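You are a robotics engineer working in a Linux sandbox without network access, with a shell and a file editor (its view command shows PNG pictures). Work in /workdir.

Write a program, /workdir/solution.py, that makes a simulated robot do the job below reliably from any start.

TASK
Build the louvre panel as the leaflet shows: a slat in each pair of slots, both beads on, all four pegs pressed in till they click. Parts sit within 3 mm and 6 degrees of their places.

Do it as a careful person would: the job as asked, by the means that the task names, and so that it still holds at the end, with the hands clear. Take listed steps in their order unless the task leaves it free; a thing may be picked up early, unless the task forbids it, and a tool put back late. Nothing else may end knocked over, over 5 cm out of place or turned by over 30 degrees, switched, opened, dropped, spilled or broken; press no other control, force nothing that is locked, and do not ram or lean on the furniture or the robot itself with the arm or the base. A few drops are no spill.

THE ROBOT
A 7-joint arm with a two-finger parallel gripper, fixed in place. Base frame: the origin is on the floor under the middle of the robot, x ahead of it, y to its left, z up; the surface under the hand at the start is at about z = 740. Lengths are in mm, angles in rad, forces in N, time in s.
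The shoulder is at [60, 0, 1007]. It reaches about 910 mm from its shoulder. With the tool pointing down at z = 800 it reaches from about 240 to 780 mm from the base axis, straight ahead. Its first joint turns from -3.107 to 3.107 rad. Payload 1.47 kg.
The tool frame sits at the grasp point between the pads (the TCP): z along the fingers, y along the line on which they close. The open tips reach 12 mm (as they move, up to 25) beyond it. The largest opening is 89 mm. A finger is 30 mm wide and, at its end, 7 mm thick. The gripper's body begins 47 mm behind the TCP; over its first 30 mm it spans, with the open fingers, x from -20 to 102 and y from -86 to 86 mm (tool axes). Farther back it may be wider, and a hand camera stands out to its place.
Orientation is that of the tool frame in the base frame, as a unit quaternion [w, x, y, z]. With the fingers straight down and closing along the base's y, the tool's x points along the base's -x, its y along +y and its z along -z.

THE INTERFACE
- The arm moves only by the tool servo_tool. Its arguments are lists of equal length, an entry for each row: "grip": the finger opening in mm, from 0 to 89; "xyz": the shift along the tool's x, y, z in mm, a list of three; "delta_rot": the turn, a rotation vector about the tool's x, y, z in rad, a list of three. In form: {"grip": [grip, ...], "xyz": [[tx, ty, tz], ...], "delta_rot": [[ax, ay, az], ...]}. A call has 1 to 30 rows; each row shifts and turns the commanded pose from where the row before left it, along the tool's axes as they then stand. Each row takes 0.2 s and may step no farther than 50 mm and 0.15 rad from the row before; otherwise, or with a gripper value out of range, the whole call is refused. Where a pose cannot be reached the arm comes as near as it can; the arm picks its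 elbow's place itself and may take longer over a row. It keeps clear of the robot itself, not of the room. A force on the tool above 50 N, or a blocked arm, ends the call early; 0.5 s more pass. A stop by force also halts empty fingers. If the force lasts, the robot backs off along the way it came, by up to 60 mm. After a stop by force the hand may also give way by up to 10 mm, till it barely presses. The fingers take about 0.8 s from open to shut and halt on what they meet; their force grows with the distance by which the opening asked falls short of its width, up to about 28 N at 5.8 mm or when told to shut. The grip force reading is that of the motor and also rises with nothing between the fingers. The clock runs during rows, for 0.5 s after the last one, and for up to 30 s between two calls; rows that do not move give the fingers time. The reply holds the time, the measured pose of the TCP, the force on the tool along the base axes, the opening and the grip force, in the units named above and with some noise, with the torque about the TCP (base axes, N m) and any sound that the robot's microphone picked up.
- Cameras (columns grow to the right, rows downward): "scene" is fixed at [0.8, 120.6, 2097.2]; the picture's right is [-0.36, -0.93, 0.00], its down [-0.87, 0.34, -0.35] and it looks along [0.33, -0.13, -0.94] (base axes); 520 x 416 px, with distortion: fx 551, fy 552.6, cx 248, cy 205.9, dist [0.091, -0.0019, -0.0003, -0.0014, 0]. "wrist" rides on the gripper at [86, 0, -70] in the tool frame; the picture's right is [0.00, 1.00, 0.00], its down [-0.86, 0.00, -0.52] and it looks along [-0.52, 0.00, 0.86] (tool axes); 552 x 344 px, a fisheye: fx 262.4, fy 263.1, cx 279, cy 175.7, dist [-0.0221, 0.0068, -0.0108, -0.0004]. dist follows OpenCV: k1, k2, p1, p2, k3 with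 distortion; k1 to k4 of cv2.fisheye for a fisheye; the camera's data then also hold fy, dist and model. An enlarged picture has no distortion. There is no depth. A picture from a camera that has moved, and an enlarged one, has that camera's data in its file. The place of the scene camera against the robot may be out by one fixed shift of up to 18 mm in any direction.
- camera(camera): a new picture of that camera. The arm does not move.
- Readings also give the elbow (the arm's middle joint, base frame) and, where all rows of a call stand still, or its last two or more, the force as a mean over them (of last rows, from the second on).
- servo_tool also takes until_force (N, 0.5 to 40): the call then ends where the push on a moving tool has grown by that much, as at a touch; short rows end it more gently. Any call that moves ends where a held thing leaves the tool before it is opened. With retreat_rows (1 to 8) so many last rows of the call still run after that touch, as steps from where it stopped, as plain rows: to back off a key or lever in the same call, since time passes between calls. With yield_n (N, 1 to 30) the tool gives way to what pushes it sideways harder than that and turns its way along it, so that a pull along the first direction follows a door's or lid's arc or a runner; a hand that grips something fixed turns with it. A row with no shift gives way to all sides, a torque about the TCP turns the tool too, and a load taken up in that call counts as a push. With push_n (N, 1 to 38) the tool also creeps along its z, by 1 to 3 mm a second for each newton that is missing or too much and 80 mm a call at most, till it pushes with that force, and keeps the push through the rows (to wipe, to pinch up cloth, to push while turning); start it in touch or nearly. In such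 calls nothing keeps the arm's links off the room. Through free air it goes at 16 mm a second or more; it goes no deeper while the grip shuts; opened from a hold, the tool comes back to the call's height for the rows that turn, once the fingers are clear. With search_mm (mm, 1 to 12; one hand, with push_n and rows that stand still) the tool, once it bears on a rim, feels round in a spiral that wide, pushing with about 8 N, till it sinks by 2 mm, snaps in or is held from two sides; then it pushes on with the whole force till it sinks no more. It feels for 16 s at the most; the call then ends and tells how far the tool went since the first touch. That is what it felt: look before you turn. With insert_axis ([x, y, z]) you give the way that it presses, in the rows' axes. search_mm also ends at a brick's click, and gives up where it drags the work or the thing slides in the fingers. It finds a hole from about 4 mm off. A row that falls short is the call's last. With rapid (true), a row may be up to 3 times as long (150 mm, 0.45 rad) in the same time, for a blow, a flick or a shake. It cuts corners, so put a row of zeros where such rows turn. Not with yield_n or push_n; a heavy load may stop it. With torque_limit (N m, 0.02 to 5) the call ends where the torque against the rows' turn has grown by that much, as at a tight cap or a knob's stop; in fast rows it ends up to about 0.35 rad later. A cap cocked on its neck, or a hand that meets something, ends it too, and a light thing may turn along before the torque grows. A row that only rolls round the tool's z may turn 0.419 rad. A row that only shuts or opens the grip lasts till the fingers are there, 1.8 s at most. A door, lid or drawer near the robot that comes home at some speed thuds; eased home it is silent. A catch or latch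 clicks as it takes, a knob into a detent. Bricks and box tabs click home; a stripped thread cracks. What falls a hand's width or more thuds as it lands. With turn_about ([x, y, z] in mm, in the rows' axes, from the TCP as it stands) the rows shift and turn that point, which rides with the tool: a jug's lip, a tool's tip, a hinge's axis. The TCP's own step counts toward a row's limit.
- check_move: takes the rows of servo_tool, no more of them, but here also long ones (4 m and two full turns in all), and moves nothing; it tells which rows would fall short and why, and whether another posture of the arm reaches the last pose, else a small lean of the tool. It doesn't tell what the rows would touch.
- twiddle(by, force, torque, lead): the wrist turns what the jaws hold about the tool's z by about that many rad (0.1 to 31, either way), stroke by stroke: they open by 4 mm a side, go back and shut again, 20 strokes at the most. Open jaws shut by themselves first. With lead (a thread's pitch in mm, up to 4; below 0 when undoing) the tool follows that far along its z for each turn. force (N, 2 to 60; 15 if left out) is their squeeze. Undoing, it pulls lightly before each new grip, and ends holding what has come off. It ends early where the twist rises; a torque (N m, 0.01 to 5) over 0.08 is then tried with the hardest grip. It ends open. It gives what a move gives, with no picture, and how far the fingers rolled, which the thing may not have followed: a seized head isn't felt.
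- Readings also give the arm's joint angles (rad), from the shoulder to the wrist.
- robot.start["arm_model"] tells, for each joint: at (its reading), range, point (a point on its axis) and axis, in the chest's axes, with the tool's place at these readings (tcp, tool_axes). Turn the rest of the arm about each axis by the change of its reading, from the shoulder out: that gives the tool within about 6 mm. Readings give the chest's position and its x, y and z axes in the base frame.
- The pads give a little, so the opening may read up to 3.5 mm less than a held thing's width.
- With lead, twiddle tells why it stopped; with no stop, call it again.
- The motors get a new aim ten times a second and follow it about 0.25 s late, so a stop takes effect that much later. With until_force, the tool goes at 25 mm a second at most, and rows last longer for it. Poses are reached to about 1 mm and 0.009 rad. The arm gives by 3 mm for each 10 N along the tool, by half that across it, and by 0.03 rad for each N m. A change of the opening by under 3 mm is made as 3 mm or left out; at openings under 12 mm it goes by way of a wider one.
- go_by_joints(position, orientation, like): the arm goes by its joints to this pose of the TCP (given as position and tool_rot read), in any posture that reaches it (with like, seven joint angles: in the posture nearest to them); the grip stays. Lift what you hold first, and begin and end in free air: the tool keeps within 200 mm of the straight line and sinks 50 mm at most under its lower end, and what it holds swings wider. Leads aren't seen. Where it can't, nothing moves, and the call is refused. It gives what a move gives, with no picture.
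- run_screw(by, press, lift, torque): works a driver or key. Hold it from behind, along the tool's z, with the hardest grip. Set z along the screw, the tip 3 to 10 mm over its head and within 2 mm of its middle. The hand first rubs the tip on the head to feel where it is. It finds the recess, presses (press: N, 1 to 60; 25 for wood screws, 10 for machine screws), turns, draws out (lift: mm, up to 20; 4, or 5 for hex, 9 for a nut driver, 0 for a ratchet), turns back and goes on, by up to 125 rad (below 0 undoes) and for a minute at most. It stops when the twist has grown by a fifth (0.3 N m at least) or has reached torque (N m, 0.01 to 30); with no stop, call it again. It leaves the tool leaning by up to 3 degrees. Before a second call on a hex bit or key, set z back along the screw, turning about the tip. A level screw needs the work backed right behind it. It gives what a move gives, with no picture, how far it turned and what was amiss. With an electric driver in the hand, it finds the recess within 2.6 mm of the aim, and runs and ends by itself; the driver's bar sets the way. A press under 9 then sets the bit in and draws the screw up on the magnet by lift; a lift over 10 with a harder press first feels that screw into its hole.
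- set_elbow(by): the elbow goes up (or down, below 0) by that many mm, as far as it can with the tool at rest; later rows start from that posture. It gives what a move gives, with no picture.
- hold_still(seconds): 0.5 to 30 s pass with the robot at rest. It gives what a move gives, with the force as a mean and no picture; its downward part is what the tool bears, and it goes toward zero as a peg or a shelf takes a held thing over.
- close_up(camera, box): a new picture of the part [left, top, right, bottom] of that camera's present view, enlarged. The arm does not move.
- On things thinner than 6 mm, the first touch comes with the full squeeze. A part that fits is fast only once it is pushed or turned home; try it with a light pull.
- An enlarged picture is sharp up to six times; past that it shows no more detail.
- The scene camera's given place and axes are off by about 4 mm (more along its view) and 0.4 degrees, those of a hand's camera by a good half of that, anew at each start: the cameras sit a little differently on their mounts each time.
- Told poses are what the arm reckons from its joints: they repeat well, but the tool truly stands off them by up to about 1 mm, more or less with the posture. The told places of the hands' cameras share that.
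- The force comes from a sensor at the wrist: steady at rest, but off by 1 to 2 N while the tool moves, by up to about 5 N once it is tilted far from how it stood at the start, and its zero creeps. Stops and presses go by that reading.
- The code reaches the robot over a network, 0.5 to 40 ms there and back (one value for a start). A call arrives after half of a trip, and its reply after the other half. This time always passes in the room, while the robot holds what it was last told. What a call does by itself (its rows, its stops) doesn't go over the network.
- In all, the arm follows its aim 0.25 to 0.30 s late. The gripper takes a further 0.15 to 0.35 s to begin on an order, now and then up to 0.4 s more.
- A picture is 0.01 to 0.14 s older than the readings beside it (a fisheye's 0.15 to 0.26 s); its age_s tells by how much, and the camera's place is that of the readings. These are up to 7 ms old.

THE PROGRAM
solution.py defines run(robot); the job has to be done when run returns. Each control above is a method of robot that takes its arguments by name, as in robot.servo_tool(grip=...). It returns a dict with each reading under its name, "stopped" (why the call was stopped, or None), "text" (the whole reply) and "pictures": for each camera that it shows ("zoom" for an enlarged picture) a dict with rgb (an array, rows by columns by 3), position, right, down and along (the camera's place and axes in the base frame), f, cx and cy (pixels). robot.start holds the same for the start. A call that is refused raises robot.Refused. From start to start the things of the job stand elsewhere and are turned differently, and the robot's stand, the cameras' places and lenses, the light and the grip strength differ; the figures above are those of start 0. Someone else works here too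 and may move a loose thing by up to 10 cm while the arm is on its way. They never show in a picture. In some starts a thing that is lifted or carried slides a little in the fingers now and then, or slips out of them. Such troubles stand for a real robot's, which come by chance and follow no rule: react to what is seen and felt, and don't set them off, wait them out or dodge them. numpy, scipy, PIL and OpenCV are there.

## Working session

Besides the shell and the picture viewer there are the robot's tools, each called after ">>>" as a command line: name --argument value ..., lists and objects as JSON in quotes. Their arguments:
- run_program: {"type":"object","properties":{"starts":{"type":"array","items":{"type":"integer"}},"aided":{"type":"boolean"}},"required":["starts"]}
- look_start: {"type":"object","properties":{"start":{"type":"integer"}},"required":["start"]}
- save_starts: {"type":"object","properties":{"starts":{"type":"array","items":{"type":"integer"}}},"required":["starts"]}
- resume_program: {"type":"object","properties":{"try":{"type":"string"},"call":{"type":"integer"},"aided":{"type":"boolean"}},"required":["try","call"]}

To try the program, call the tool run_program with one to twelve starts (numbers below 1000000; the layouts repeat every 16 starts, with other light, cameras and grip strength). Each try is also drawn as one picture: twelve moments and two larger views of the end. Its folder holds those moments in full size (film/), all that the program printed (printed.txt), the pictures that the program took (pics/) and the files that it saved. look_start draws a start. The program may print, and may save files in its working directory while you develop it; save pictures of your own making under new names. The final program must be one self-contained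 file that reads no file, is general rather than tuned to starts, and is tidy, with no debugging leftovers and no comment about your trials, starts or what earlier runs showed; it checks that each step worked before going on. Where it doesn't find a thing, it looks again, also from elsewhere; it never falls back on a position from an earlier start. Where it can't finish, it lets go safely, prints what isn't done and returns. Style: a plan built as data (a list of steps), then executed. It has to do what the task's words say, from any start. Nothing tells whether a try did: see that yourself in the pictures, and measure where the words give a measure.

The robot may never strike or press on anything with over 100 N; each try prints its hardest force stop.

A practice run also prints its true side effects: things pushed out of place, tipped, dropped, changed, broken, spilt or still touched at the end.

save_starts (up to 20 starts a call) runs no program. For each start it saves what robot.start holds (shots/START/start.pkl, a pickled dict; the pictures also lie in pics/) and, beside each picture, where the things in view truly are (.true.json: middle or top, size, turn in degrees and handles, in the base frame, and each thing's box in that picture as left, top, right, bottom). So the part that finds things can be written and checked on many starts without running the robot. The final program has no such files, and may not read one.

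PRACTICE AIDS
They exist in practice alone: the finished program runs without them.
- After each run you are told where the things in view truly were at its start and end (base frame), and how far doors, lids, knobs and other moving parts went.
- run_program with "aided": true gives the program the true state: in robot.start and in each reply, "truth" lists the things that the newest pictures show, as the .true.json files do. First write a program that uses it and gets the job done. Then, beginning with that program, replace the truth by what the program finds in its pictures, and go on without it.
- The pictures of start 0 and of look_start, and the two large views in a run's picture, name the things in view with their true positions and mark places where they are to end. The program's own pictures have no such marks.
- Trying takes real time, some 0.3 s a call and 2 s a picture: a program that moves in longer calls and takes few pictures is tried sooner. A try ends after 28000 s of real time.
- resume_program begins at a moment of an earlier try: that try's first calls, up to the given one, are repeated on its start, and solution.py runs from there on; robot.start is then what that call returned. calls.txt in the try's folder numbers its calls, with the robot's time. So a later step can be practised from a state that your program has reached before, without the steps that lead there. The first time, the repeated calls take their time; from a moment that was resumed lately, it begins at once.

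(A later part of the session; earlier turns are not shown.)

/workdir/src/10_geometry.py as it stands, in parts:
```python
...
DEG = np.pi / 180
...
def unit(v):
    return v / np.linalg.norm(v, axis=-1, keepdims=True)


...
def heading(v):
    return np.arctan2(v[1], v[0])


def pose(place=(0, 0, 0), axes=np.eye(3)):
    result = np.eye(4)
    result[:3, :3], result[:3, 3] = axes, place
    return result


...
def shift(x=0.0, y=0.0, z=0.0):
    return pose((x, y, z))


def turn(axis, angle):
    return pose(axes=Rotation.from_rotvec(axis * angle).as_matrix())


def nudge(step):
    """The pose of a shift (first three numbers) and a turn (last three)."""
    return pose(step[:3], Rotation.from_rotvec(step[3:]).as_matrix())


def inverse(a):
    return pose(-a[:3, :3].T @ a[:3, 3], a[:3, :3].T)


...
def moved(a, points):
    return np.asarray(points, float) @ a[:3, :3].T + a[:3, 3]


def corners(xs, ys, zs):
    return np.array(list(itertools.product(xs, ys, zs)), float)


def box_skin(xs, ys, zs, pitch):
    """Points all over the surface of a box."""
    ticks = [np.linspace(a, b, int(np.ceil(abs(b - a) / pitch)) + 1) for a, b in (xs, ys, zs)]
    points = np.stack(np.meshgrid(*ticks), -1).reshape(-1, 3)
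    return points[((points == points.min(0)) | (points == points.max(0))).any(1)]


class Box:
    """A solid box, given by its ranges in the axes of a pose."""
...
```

```bash
cd /workdir
cat > src/20_parts.py <<'E'
# ------------------------------------------------------------------- parts

TABLE_Z = 740.0      # first guess; measured together with the frame
WIDE_OPEN = 89.0

# The frame's axes: origin amid its holes on the rebate's floor, x along the
# beads toward the side that the slots lean to, z up.
REBATE_HEIGHT, RIM = 35.0, 4.0
FRAME_HOLES = corners((-100, 100), (-78, 78), (0,))
SLOT_LEAN = 35 * DEG
SLOT_MOUTHS = 10.3 + 36.0 * np.arange(-3, 4)
SLAT_SEAT = 19.4     # from a slot's mouth down to the middle of its slat
BEAD_HOLES = corners((-100, 100), (4.5,), (7,))
BEAD_PLACE = shift(y=73.5, z=7)
PEG_TIP, PEG_HEAD = 32.5, 13.0
PEG_SLOPE = 9 * DEG  # a lying peg rests on its head and its tip
LEAFLET_LEAN = 27 * DEG


def bevelled(size, bevel):
    half = np.array(size) / 2
    return np.vstack([corners(*[(-h, h) for h in half - bevel * (1 - axis)]) for axis in np.eye(3)])


def turned(profile):
    angles = np.arange(0, 360, 10) * DEG
    return np.array([(r * np.cos(a), r * np.sin(a), z) for z, r in profile for a in angles])


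class Part:
    """A kind of thing: its colour, its convex solids and the ways it rests over the table."""

    def __init__(self, name, colour, solids, rests, yaws):
        self.name, self.colour, self.solids, self.rests = name, colour, solids, rests
        self.yaws = np.array(yaws) * DEG
        self.vertices = np.vstack(solids)
        self.ranges = [np.column_stack([solid.min(0), solid.max(0)]) for solid in solids]
        self.skin = np.vstack([box_skin(*ranges, 8) for ranges in self.ranges])
        self.radius = np.linalg.norm(self.vertices, axis=1).max()

    def boxes(self, where):
        return [Box(where, *ranges) for ranges in self.ranges]


SLAT = Part("slat", "pale", [bevelled((139, 7, 35), 1.5)],
            [shift(z=23.5), shift(z=3.5) @ turn(X, 90 * DEG)], range(0, 180, 4))
BEAD = Part("bead", "green", [bevelled((283, 26, 14), 0.5)], [shift(z=7)], range(0, 180, 4))
PEG = Part("peg", "brown",
           [turned([(-6.5, 5.5), (-4.5, 7.5), (6.5, 7.5)]), turned([(6.5, 3.5), (31, 3.5), (PEG_TIP, 2)])],
           [shift(z=8.4) @ turn(Y, 90 * DEG + PEG_SLOPE)], range(0, 360, 15))
BLOCK = Part("block", "wood", [bevelled((184, 40, 30), 0.5)], [shift(z=15)], range(0, 180, 5))
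FRAME = Part("frame", "wood",
             [corners(xs, ys, (-REBATE_HEIGHT, RIM)) for xs, ys in (
                 ((-170, -142), (-97, 97)), ((142, 170), (-97, 97)),
                 ((-142, 142), (-97, -60)), ((-142, 142), (60, 97)))],
             [shift(z=REBATE_HEIGHT)], range(0, 180, 4))


def frame_boxes(frame):
    """The frame and the cleats that hold it, as obstacles."""
    low = -REBATE_HEIGHT
    half = [((142, 170), (-97, 97), (low, RIM)), ((-142, 142), (87, 97), (low, RIM)),
            ((-142, 142), (60, 87), (low, 0)),
            ((170, 187), (-31, 31), (low, low + 14)), ((-51, 51), (97, 114), (low, low + 14))]
    return [Box(frame @ turn(Z, yaw), *ranges) for yaw in (0, np.pi) for ranges in half]


def tip_reach(opening):
    """How far the finger tips stand out beyond the TCP."""
    return np.interp(opening, (0, 20, 45, 65, 89), (24.6, 25.0, 23.4, 19.8, 12.0))


def hand_boxes(opening):
    """The ranges of the hand's pieces in the tool's axes: those of the fingers, those of the body."""
    tip, gap = tip_reach(opening), opening / 2
    finger = [((-15.5, 15.5), (gap, gap + 7), (tip - 40, tip)),
              ((-8, 8), (gap + 7, gap + 14), (tip - 40, tip - 9)),
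              ((-15, 15), (gap + 2, gap + 19), (tip - 50, tip - 40)),
              ((-15, 15), (gap + 5, gap + 33), (tip - 57, tip - 50)),
              ((-12, 12), (gap + 5, min(gap + 52, 86)), (tip - 72, tip - 57))]
    fingers = finger + [(xs, (-ys[1], -ys[0]), zs) for xs, ys, zs in finger]
    body = [((-28, 28), (-53, 53), (-80, -47)), ((-37, 37), (-53, 53), (-150, -80)),
            ((70, 108), (-13, 13), (-96, -60)), ((37, 80), (-6, 6), (-125, -85)),
            ((-56, -33), (-15, 15), (-122, -80)), ((-40, 40), (-40, 40), (-290, -150))]
    return fingers, body


E
cat > src/40_vision.py <<'E'
# ------------------------------------------------------------------ vision

def ramp(values, zero, one):
    return np.clip((values - zero) / (one - zero), 0, 1)


class View:
    """One enlarged picture of the wrist camera, with its pose and its colour maps."""

    def __init__(self, picture, eye, opening):
        self.told = told_pose(picture)
        self.camera = self.told @ eye.correction
        self.tool = self.told @ inverse(eye.mount)
        self.f, self.centre = picture["f"], np.array([picture["cx"], picture["cy"]])
        self.rgb = (picture["rgb"] * eye.balance / 255).astype(np.float32)
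        self.colours = self.sort_colours()
        self.open = self.beside_hand(opening)

    def sort_colours(self):
        soft = cv2.GaussianBlur(self.rgb, (0, 0), 0.8)
        hue, saturation, value = cv2.split(cv2.cvtColor(soft, cv2.COLOR_RGB2HSV))
        hue = (hue + 60) % 360 - 60
        warmth = (soft[..., 0] + 0.01) / (soft[..., 2] + 0.01)
        return {
            "wood": ramp(abs(hue - 37), 14, 10) * ramp(saturation, 0.28, 0.38) * ramp(value, 0.1, 0.16),
            "green": ramp(abs(hue - 155), 40, 28) * ramp(saturation, 0.14, 0.26) * ramp(value, 0.05, 0.1),
            "brown": ramp(abs(hue + 2), 30, 25) * ramp(saturation, 0.18, 0.36) * ramp(value, 0.03, 0.06),
            "pale": ramp(warmth, 0.9, 1.0) * ramp(saturation, 0.36, 0.26) * ramp(value, 0.18, 0.28),
            "table": ramp(abs(hue - 220), 35, 22) * ramp(saturation, 0.05, 0.12)}

    def beside_hand(self, opening):
        """A map of the pixels that the hand does not cover."""
        fingers, body = hand_boxes(opening)
        mask = np.ones(self.rgb.shape[:2], np.float32)
        for ranges in fingers + body[:1]:
            grown = np.array(ranges) + [-0.4, 0.4]
            cv2.fillConvexPoly(mask, self.hull(moved(self.tool, corners(*grown))).astype(np.int32), 0)
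        return mask

    def pixels(self, points, camera=None):
        local = moved(inverse(self.camera if camera is None else camera), points)
        return self.centre + self.f * local[..., :2] / np.maximum(local[..., 2:], 5)

    def hull(self, points):
        return cv2.convexHull(self.pixels(points).astype(np.float32))

    def grain(self, points):
        """The size of a pixel at these points."""
        return np.maximum(moved(inverse(self.camera), points)[..., 2], 5) / self.f

    @staticmethod
    def read(image, pixels):
        flat = np.clip(pixels, -1e4, 1e4).astype(np.float32).reshape(-1, pixels.shape[-2], 2)
        values = cv2.remap(image, flat, None, cv2.INTER_LINEAR)
        return values.reshape(pixels.shape[:-1] + image.shape[2:])

    def colour_at(self, colour, points):
        """How much of a colour shows at these points; a half where they are out of sight."""
        return 0.5 + self.read((self.colours[colour] - 0.5) * self.open, self.pixels(points))

    def sees(self, points):
        return self.read(self.open, self.pixels(points)) > 0.99


def told_pose(picture):
    axes = np.column_stack([picture["right"], picture["down"], picture["along"]])
    return pose(picture["position"], Rotation.from_matrix(axes).as_matrix())


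def footprint(part, rest, grain):
    """A filter that answers with one where a thing's colour fills its outline and ends there."""
    half = int((part.radius + 14) / grain)
    inside = np.zeros((2 * half + 1, 2 * half + 1), np.uint8)
    for solid in part.solids:
        outline = cv2.convexHull((moved(rest, solid)[:, :2] / grain + half).astype(np.float32))
        cv2.fillConvexPoly(inside, np.round(outline * 16).astype(np.int32), 1, shift=4)
    away = cv2.distanceTransform(1 - inside, cv2.DIST_L2, 3) * grain
    around = (away > 3) & (away < 12)
    return (inside / inside.sum() - around / around.sum()).astype(np.float32)


def spot(view, part, table_z, middle, reach, grain=2.0):
    """Rough poses where a view may show a part on the table, with scores, the best first."""
    ticks = np.arange(-reach, reach, grain)
    grid = np.stack(np.meshgrid(ticks + middle[0], ticks + middle[1], table_z), -1)[:, :, 0]
    blue = cv2.erode((view.colour_at("table", grid) > 0.8).astype(np.uint8), np.ones((5, 5)))
    near_table = cv2.blur(blue.astype(np.float32), (int(160 / grain),) * 2) > 0.08
    found = []
    for rest in part.rests:
        heights = moved(rest, part.vertices)[:, 2]
        shown = view.colour_at(part.colour, grid + Z * (0.7 * heights.max() + 0.3 * heights.min())) - 0.5
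        best, best_yaw = np.zeros(shown.shape, np.float32), np.zeros(shown.shape)
        for yaw in part.yaws:
            score = cv2.filter2D(shown, -1, footprint(part, turn(Z, yaw) @ rest, grain),
                                 borderType=cv2.BORDER_CONSTANT)
            best_yaw[score > best] = yaw
            best = np.maximum(best, score)
        best *= near_table
        for _ in range(10):
            peak = np.unravel_index(best.argmax(), best.shape)
            if best[peak] < 0.35:
                break
            where = pose(grid[peak]) @ turn(Z, best_yaw[peak]) @ rest
            found.append((float(best[peak]), where))
            outline = cv2.convexHull(((moved(where, part.vertices) - grid[0, 0])[:, :2] / grain).astype(np.int32))
            cv2.fillConvexPoly(best, outline, 0)
            cv2.polylines(best, [outline], True, 0, int(20 / grain))
    return sorted(found, key=lambda entry: -entry[0])


def outline_of(view, part, where):
    """Points of a part on its outline in a view, and the outward normals there."""
    hulls = [view.hull(moved(where, solid)) for solid in part.solids]
    points, normals = [], []
    for index, solid in enumerate(part.solids):
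        pixels = view.pixels(moved(where, solid))
        order = cv2.convexHull(pixels.astype(np.float32), returnPoints=False)[:, 0]
        ring = solid[np.r_[order, order[0]]]
        sides = np.diff(pixels[np.r_[order, order[0]]], axis=0)
        lengths = np.linalg.norm(sides, axis=1) * view.grain(moved(where, ring[:-1]))
        along = np.r_[0, np.cumsum(np.minimum(lengths, 12 + lengths / 6))]
        marks = np.arange(0.3, along[-1], 0.6)
        here = np.column_stack([np.interp(marks, along, ring[:, k]) for k in range(3)])
        outward = unit(sides[np.searchsorted(along, marks) - 1] @ [[0, -1], [1, 0]])
        others = hulls[:index] + hulls[index + 1:]
        bare = [all(cv2.pointPolygonTest(hull, pixel.tolist(), True) < -3 for hull in others)
                for pixel in view.pixels(moved(where, here))]
        points.append(here[bare])
        normals.append(outward[bare])
    return np.vstack(points), np.vstack(normals)


def find_edges(view, part, where, reach):
    """Looks across a part's outline for the places where its colour ends.

    Gives the outline's points, normals and edge pixels, and which of them are in sight and were found.
    """
    points, normals = outline_of(view, part, where)
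    pixels, grain = view.pixels(moved(where, points)), view.grain(moved(where, points))
    span = np.clip(reach / grain, 2.5, 60)[:, None]
    offsets = np.arange(-span.max() - 5, span.max() + 5, 0.25)
    across = pixels[:, None] + offsets[:, None] * normals[:, None]
    in_sight = gaussian_filter1d(view.read(view.open, across), 4, axis=1) > 0.98
    fall = -25 * gaussian_filter1d(view.read(view.colours[part.colour], across), 10, axis=1, order=1)
    contrast = np.linalg.norm(gaussian_filter1d(view.read(view.rgb, across), 4, axis=1, order=1), axis=2)
    nearness = np.clip(1.5 - np.abs(offsets) / span, 0, 1) * (np.abs(offsets) <= span)
    rough = (fall * nearness * in_sight).argmax(1)
    exact = (contrast * (np.abs(offsets - offsets[rough][:, None]) <= 2)).argmax(1)
    rows = np.arange(len(points))
    found = (fall[rows, rough] > 0.3) & in_sight[rows, exact] & (nearness[rows, rough] > 0)
    return points, normals, across[rows, exact], view.sees(moved(where, points)) | found, found


def fit(views, part, guess, axes, slack, reaches=(8, 4, 2, 1)):
    """Fits a part's outline to views. It may shift and turn along the given axes by about the slack.

    Gives the pose, the share of the outline in sight that agrees with it, and the share in sight.
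    """
    pivot = pose(guess[:3, 3], axes)
    slack, step = np.array(slack, float), np.zeros(6)

    def placed(step):
        return pivot @ nudge(step * slack) @ inverse(pivot) @ guess

    def misses(step, edges):
        where, parts = placed(step), []
        for view, (points, normals, targets, _, found) in zip(views, edges):
            here = moved(where, points[found])
            parts.append(((view.pixels(here) - targets[found]) * normals[found]).sum(1) * view.grain(here))
        return np.concatenate(parts)

    for reach in reaches:
        edges = [find_edges(view, part, placed(step), reach) for view in views]
        scale = reach / 4

        def cost(step):
            miss = misses(step, edges) / scale
            return np.r_[np.sign(miss) * np.sqrt(np.log1p(miss ** 2)), step]

        step = least_squares(cost, step, max_nfev=12).x
    grain = np.mean([view.grain(guess[:3, 3]) for view in views])
    agreeing = (np.abs(misses(step, edges)) < 0.45 + 0.7 * grain).sum()
    in_sight = np.concatenate([edge[3] for edge in edges])
    return placed(step), agreeing / max(in_sight.sum(), 20), in_sight.mean()


def find_hole(view, where, reach):
    """The middle of a peg hole near a pose, in the plane of that pose, or None."""
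    light = view.rgb.max(2)
    ticks = np.arange(-reach - 7, reach + 7.1, 0.25)
    grid = np.stack(np.meshgrid(ticks, ticks, 0.0), -1)[:, :, 0]
    pixels = view.pixels(moved(where, grid))
    away = np.hypot(*np.mgrid[-26:27, -26:27]) / 4
    disc, ring = [(mask / mask.sum()).astype(np.float32) for mask in (away < 3.8, (away > 4.6) & (away < 6.5))]
    patch, in_sight = view.read(light, pixels), view.read(view.open, pixels)
    darkness = 1 - cv2.filter2D(patch, -1, disc) / (cv2.filter2D(patch, -1, ring) + 1e-3)
    darkness *= (cv2.filter2D(in_sight, -1, ring) > 0.99) & (np.abs(grid).max(2) <= reach)
    if darkness.max() < 0.3:
        return None
    middle = grid[np.unravel_index(darkness.argmax(), darkness.shape)]
    spokes, radii = turned([(0, 1)]), np.arange(2, 6.5, 0.05)
    terms = spokes + Z
    for _ in range(2):
        rays = view.read(light, view.pixels(moved(where, middle + spokes[:, None] * radii[:, None])))
        rim = radii[gaussian_filter1d(rays, 5, axis=1, order=1).argmax(1)]
        circle = least_squares(lambda c: terms @ c - rim, [0, 0, 4], loss="cauchy", f_scale=0.15)
        middle = middle + circle.x * [1, 1, 0]
    if not 3.5 < circle.x[2] < 4.9 or np.median(np.abs(circle.fun)) > 0.25:
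        return None
    return moved(where, middle)


def find_leaflet(views, frame):
    """The pose of the middle of the leaflet's lower edge, y pointing behind it; or None."""
    lean = turn(X, -LEAFLET_LEAN)
    along, up = np.linspace(-200, 200, 11), (30, 80, 130, 180)
    inside = moved(lean, np.vstack([corners(along, (0,), (6, 16)), corners((-203, 203), (0,), up)]))
    outside = np.vstack([corners(along, (-6, -16), (0,)), moved(lean, corners((-222, 222), (0,), up))])
    best, best_score = frame @ shift(z=-REBATE_HEIGHT), 0
    for reach, pitch, yaws in ((560, 14, np.arange(0, 360, 5)), (14, 2, np.arange(-5, 6))):
        ticks, start = np.arange(-reach, reach + 1, pitch), best
        offsets = corners(ticks, ticks, (0,))[:, None]
        for yaw in yaws:
            where = start @ turn(Z, yaw * DEG)
            score = sum(view.colour_at("pale", moved(where, inside) + offsets).mean(1)
                        - view.colour_at("table", moved(where, inside) + offsets).mean(1)
                        + view.colour_at("table", moved(where, outside) + offsets).mean(1) * 2 - 1
                        for view in views) / 2
            if score.max() > best_score:
                best, best_score = pose(offsets[score.argmax(), 0]) @ where, score.max()
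    return best if best_score > 0.5 else None


E
cat > tmp/p1.py <<'E'
import pickle,time,types
for f in ('10_geometry','20_parts','30_arm','40_vision'): exec(open(f'src/{f}.py').read())
np.set_printoptions(precision=1, suppress=True, linewidth=160)
NM={'slat':'louvre slat','bead':'louvre bead','peg':'bead peg','frame':'louvre frame','block':'x'}
for s in (98,103,107,110):
    L,T=pickle.load(open(f'runs/007_start{s}/ex4.pkl','rb'))
    eye=types.SimpleNamespace(mount=inverse(L[0][2])@told_pose(L[0][1]),correction=np.eye(4),balance=np.ones(3))
    d={n:p for n,p,*_ in L}
    fr=[t for t in T if 'frame' in t['name']][0]; F=pose(fr['centre'][:2]+[775])@turn(Z,fr['yaw']*DEG)
    v=View(d['cal1'],eye,89); c=np.median(v.read(v.rgb,v.pixels(moved(F,corners(range(-100,100,5),range(-30,30,5),[-35])))),0)
    eye.balance=np.array([.73,.83,1])/c; eye.balance/=eye.balance[1]
    print('==',s,eye.balance*100)
    vs=[View(d[n],eye,89) for n in ('survey45','survey0')]
    t0=time.time(); W=find_leaflet(vs,F); print('leaflet',moved(W,[0,96.5,0]),heading(W[:,0])/DEG,[(t['centre'],t['yaw']) for t in T if t['name']=='leaflet'][:1],time.time()-t0)
    for n in ['survey0']+[n for n in d if n[:3] in('peg',)][:1]:
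        v=View(d[n],eye,89)
        for part in (FRAME,SLAT,BEAD,PEG,BLOCK):
            t0=time.time(); out=[]
            for sc,W in spot(v,part,740,v.camera[:3,3],500 if 'sur' in n else 250):
                W2,ag,sg=fit([v],part,W,np.eye(3),(10,10,0,0,0,.3)) if part is not FRAME else (W,0,0)
                P=moved(W2,[0,0,13 if part is PEG else 0])
                e=min([np.linalg.norm(P[:2]-t['centre'][:2]) for t in T if t['name']==NM[part.name]]+[999])
                out.append('%.2f/%.2f/%.2f/e%.0f'%(sc,ag,sg,e))
            print(n,part.name,' '.join(out),'t%.1f'%(time.time()-t0))
E
python3 tmp/p1.py
```

```text
== 98 [ 96.  100.  100.7]
leaflet [788.8 116.3 740. ] -113.0 [([792.0, 123.0, 873.0], -113.0)] 3.6766231060028076
survey0 frame 0.82/0.00/0.00/e0 t0.5
survey0 slat 0.58/0.45/1.00/e254 0.58/0.67/0.75/e485 0.57/0.38/1.00/e334 0.55/0.50/1.00/e319 0.54/0.51/1.00/e396 0.53/0.38/1.00/e14 0.53/0.44/1.00/e499 0.53/0.34/1.00/e66 0.51/0.48/1.00/e303 0.51/0.35/1.00/e564 0.51/0.43/1.00/e63 0.50/0.69/0.55/e496 0.50/0.34/1.00/e357 0.50/0.41/1.00/e305 0.49/0.52/1.00/e308 0.48/0.38/1.00/e253 0.48/0.40/1.00/e244 0.48/0.39/1.00/e319 0.45/0.18/1.00/e466 0.45/0.34/1.00/e373 t1.8
survey0 bead 0.63/0.54/0.66/e3 0.58/0.85/0.58/e2 0.41/0.17/1.00/e147 0.39/0.29/1.00/e148 t0.6
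survey0 peg 0.69/0.72/1.00/e1 0.63/0.96/1.00/e1 0.62/0.47/1.00/e311 0.59/0.61/1.00/e279 0.50/0.41/1.00/e396 0.49/0.91/1.00/e2 0.47/0.36/1.00/e193 0.46/0.44/1.00/e429 0.42/0.43/1.00/e132 0.41/0.41/1.00/e152 t0.7
survey0 block 0.82/0.49/1.00/e999 0.80/0.45/1.00/e999 0.77/0.58/1.00/e999 0.73/0.41/0.73/e999 0.68/0.59/0.73/e999 0.65/0.46/1.00/e999 0.61/0.87/1.00/e999 t0.8
peg10 frame  t0.2
peg10 slat 0.40/0.76/0.26/e361 t0.3
peg10 bead  t0.2
peg10 peg 0.64/0.80/1.00/e2 t0.2
peg10 block 0.40/0.71/0.49/e999 t0.1
== 103 [ 87.3 100.  109.9]
leaflet [ 835.6 -153.6  740. ] -82.00000000000001 [([834.0, -160.0, 873.0], -81.0)] 3.63798189163208
survey0 frame 0.76/0.00/0.00/e1 t0.4
survey0 slat 0.73/0.74/1.00/e3 0.71/0.37/1.00/e606 0.69/0.70/1.00/e2 0.60/0.60/0.64/e338 0.59/0.27/1.00/e663 0.59/0.31/1.00/e518 0.56/0.36/1.00/e447 0.55/0.56/1.00/e1 0.54/0.49/1.00/e234 0.53/0.02/0.81/e205 0.53/0.51/1.00/e283 0.52/0.53/1.00/e299 0.52/0.47/1.00/e10 0.51/0.83/0.71/e0 0.51/0.54/0.94/e218 0.50/0.49/1.00/e323 0.50/0.36/1.00/e391 0.49/0.51/1.00/e270 0.48/0.35/1.00/e8 0.45/0.31/1.00/e343 t1.8
survey0 bead 0.73/0.96/1.00/e3 t0.4
survey0 peg 0.63/0.90/1.00/e4 0.59/0.58/1.00/e273 0.56/0.65/1.00/e317 0.53/0.92/1.00/e3 0.49/0.42/1.00/e469 0.44/0.50/1.00/e531 0.44/0.64/1.00/e420 0.43/0.44/1.00/e242 0.40/0.47/1.00/e562 0.38/0.63/1.00/e273 t0.7
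survey0 block 0.79/0.51/1.00/e999 0.79/0.52/1.00/e999 0.77/0.47/1.00/e999 0.75/0.53/0.82/e999 0.59/0.46/1.00/e999 0.46/0.40/0.54/e999 t0.8
peg9 frame  t0.2
peg9 slat  t0.3
peg9 bead  t0.2
peg9 peg 0.61/0.78/1.00/e3 0.38/0.74/0.38/e111 t0.2
peg9 block  t0.1
== 107 [ 99.4 100.  101.9]
leaflet [750. 542. 740.] -56.0 [([747.0, 545.0, 873.0], -57.0)] 3.7981116771698
survey0 frame 0.46/0.00/0.00/e3 t0.4
survey0 slat 0.65/0.49/1.00/e485 0.65/0.41/1.00/e593 0.52/0.35/1.00/e558 0.51/0.70/1.00/e474 0.51/0.42/0.81/e431 0.44/0.41/1.00/e621 0.43/0.24/1.00/e511 0.42/0.36/1.00/e529 0.42/0.10/0.74/e409 0.41/0.30/1.00/e554 0.39/0.33/1.00/e635 0.37/0.34/1.00/e563 0.37/0.34/1.00/e709 0.37/0.39/1.00/e551 0.36/0.34/1.00/e486 0.36/0.46/1.00/e608 0.36/0.28/1.00/e351 0.36/0.41/1.00/e697 0.36/0.16/1.00/e644 0.35/0.35/0.77/e604 t1.9
survey0 bead 0.95/0.93/1.00/e3 0.90/0.68/1.00/e1 0.42/0.32/1.00/e153 0.41/0.26/1.00/e134 0.41/0.37/1.00/e149 0.39/0.20/1.00/e162 t0.7
survey0 peg 0.80/0.54/1.00/e209 0.79/0.56/1.00/e215 0.74/0.47/1.00/e418 0.71/0.38/1.00/e177 0.70/0.40/1.00/e210 0.69/0.38/1.00/e230 0.69/0.42/1.00/e198 0.68/0.38/1.00/e239 0.68/0.37/1.00/e223 0.67/0.61/1.00/e210 t0.7
survey0 block 0.91/0.54/1.00/e999 0.73/0.48/0.94/e999 0.70/0.37/0.97/e999 0.63/0.45/1.00/e999 0.50/0.37/1.00/e999 0.49/0.38/0.59/e999 0.37/0.41/0.67/e999 0.36/0.20/1.00/e999 t1.0
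peg12 frame  t0.2
peg12 slat 0.51/0.40/0.81/e684 0.51/0.40/0.92/e694 t0.3
peg12 bead  t0.2
peg12 peg 0.66/0.91/1.00/e3 t0.2
peg12 block  t0.1
== 110 [104.9 100.   95.3]
leaflet [818.2  13.  740. ] -105.0 [([817.0, 10.0, 873.0], -106.0)] 3.9994113445281982
survey0 frame 0.75/0.00/0.00/e4 t0.5
survey0 slat 0.62/0.41/1.00/e399 0.58/0.36/1.00/e258 0.56/0.57/1.00/e8 0.56/0.44/1.00/e27 0.56/0.39/1.00/e550 0.52/0.38/1.00/e67 0.52/0.45/1.00/e9 0.52/0.92/1.00/e6 0.50/0.43/0.86/e392 0.50/0.33/1.00/e269 0.50/0.40/1.00/e436 0.49/0.41/1.00/e211 0.49/0.38/1.00/e538 0.48/0.46/0.84/e264 0.48/0.38/0.86/e226 0.47/0.40/1.00/e485 0.46/0.33/1.00/e55 0.46/0.39/0.83/e242 0.45/0.25/1.00/e348 0.45/0.33/1.00/e198 t1.9
survey0 bead 0.89/0.99/1.00/e3 0.74/0.71/0.69/e3 0.40/0.22/1.00/e121 0.38/0.33/1.00/e144 t0.6
survey0 peg 0.75/0.77/1.00/e5 0.70/0.41/1.00/e371 0.64/0.38/1.00/e332 0.46/0.71/1.00/e4 0.40/0.39/1.00/e544 t0.5
survey0 block 0.78/0.43/1.00/e999 0.77/0.59/1.00/e999 0.74/0.49/0.84/e999 0.68/0.43/1.00/e999 0.65/0.55/1.00/e999 0.64/0.58/1.00/e999 0.60/0.90/1.00/e999 0.43/0.24/0.91/e999 t0.9
peg10 frame  t0.2
peg10 slat  t0.3
peg10 bead  t0.2
peg10 peg 0.63/0.90/1.00/e3 t0.2
peg10 block  t0.1
```

```bash
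cd /workdir && cat > dev/viz.py <<'E'
def classmap(v):
    c=v.colours; out=np.zeros_like(v.rgb)
    for k,col in dict(wood=(1,1,0),green=(0,1,0),brown=(1,0,0),pale=(1,1,1),table=(0,0,.7)).items(): out+=c[k][...,None]*np.float32(col)
    return (np.clip(out*(0.3+0.7*v.open[...,None]),0,1)*255).astype(np.uint8)[:,:,::-1].copy()
def overlay(v,items=(),scale=1.0,reach=1):
    im=cv2.resize((np.clip(v.rgb,0,1)*255).astype(np.uint8)[:,:,::-1],None,fx=scale,fy=scale,interpolation=cv2.INTER_AREA if scale<1 else cv2.INTER_CUBIC)
    for part,W in items:
        pts,nr,tg,sg,fd=find_edges(v,part,W,reach)
        for p,t,s,f in zip(v.pixels(moved(W,pts)),tg,sg,fd):
            if s and np.abs(p).max()<2000: cv2.circle(im,tuple(int(round(x)) for x in (p+.5)*scale-.5),0,(0,255,0) if f else (0,0,255),-1)
    return im
def sheet(ims,n,name='tmp/a.png'):
    ims=list(ims)
    while len(ims)%n: ims.append(ims[0]*0)
    cv2.imwrite(name,np.vstack([np.hstack(ims[i:i+n]) for i in range(0,len(ims),n)]))
E
cat > tmp/p2.py <<'E'
import pickle,time,types
for f in ('10_geometry','20_parts','30_arm','40_vision'): exec(open(f'src/{f}.py').read())
exec(open('dev/viz.py').read())
ims=[]
for s in (98,103,107):
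    L,T=pickle.load(open(f'runs/007_start{s}/ex4.pkl','rb'))
    eye=types.SimpleNamespace(mount=inverse(L[0][2])@told_pose(L[0][1]),correction=np.eye(4),balance=np.ones(3))
    d={n:p for n,p,*_ in L}
    fr=[t for t in T if 'frame' in t['name']][0]; F=pose(fr['centre'][:2]+[775])@turn(Z,fr['yaw']*DEG)
    v=View(d['cal1'],eye,89); c=np.median(v.read(v.rgb,v.pixels(moved(F,corners(range(-100,100,5),range(-30,30,5),[-35])))),0)
    eye.balance=np.array([.73,.83,1])/c; eye.balance/=eye.balance[1]
    ims.append(classmap(View(d['survey0'],eye,89)))
sheet(ims,3)
E
python3 tmp/p2.py
```

```text
(no output)
```

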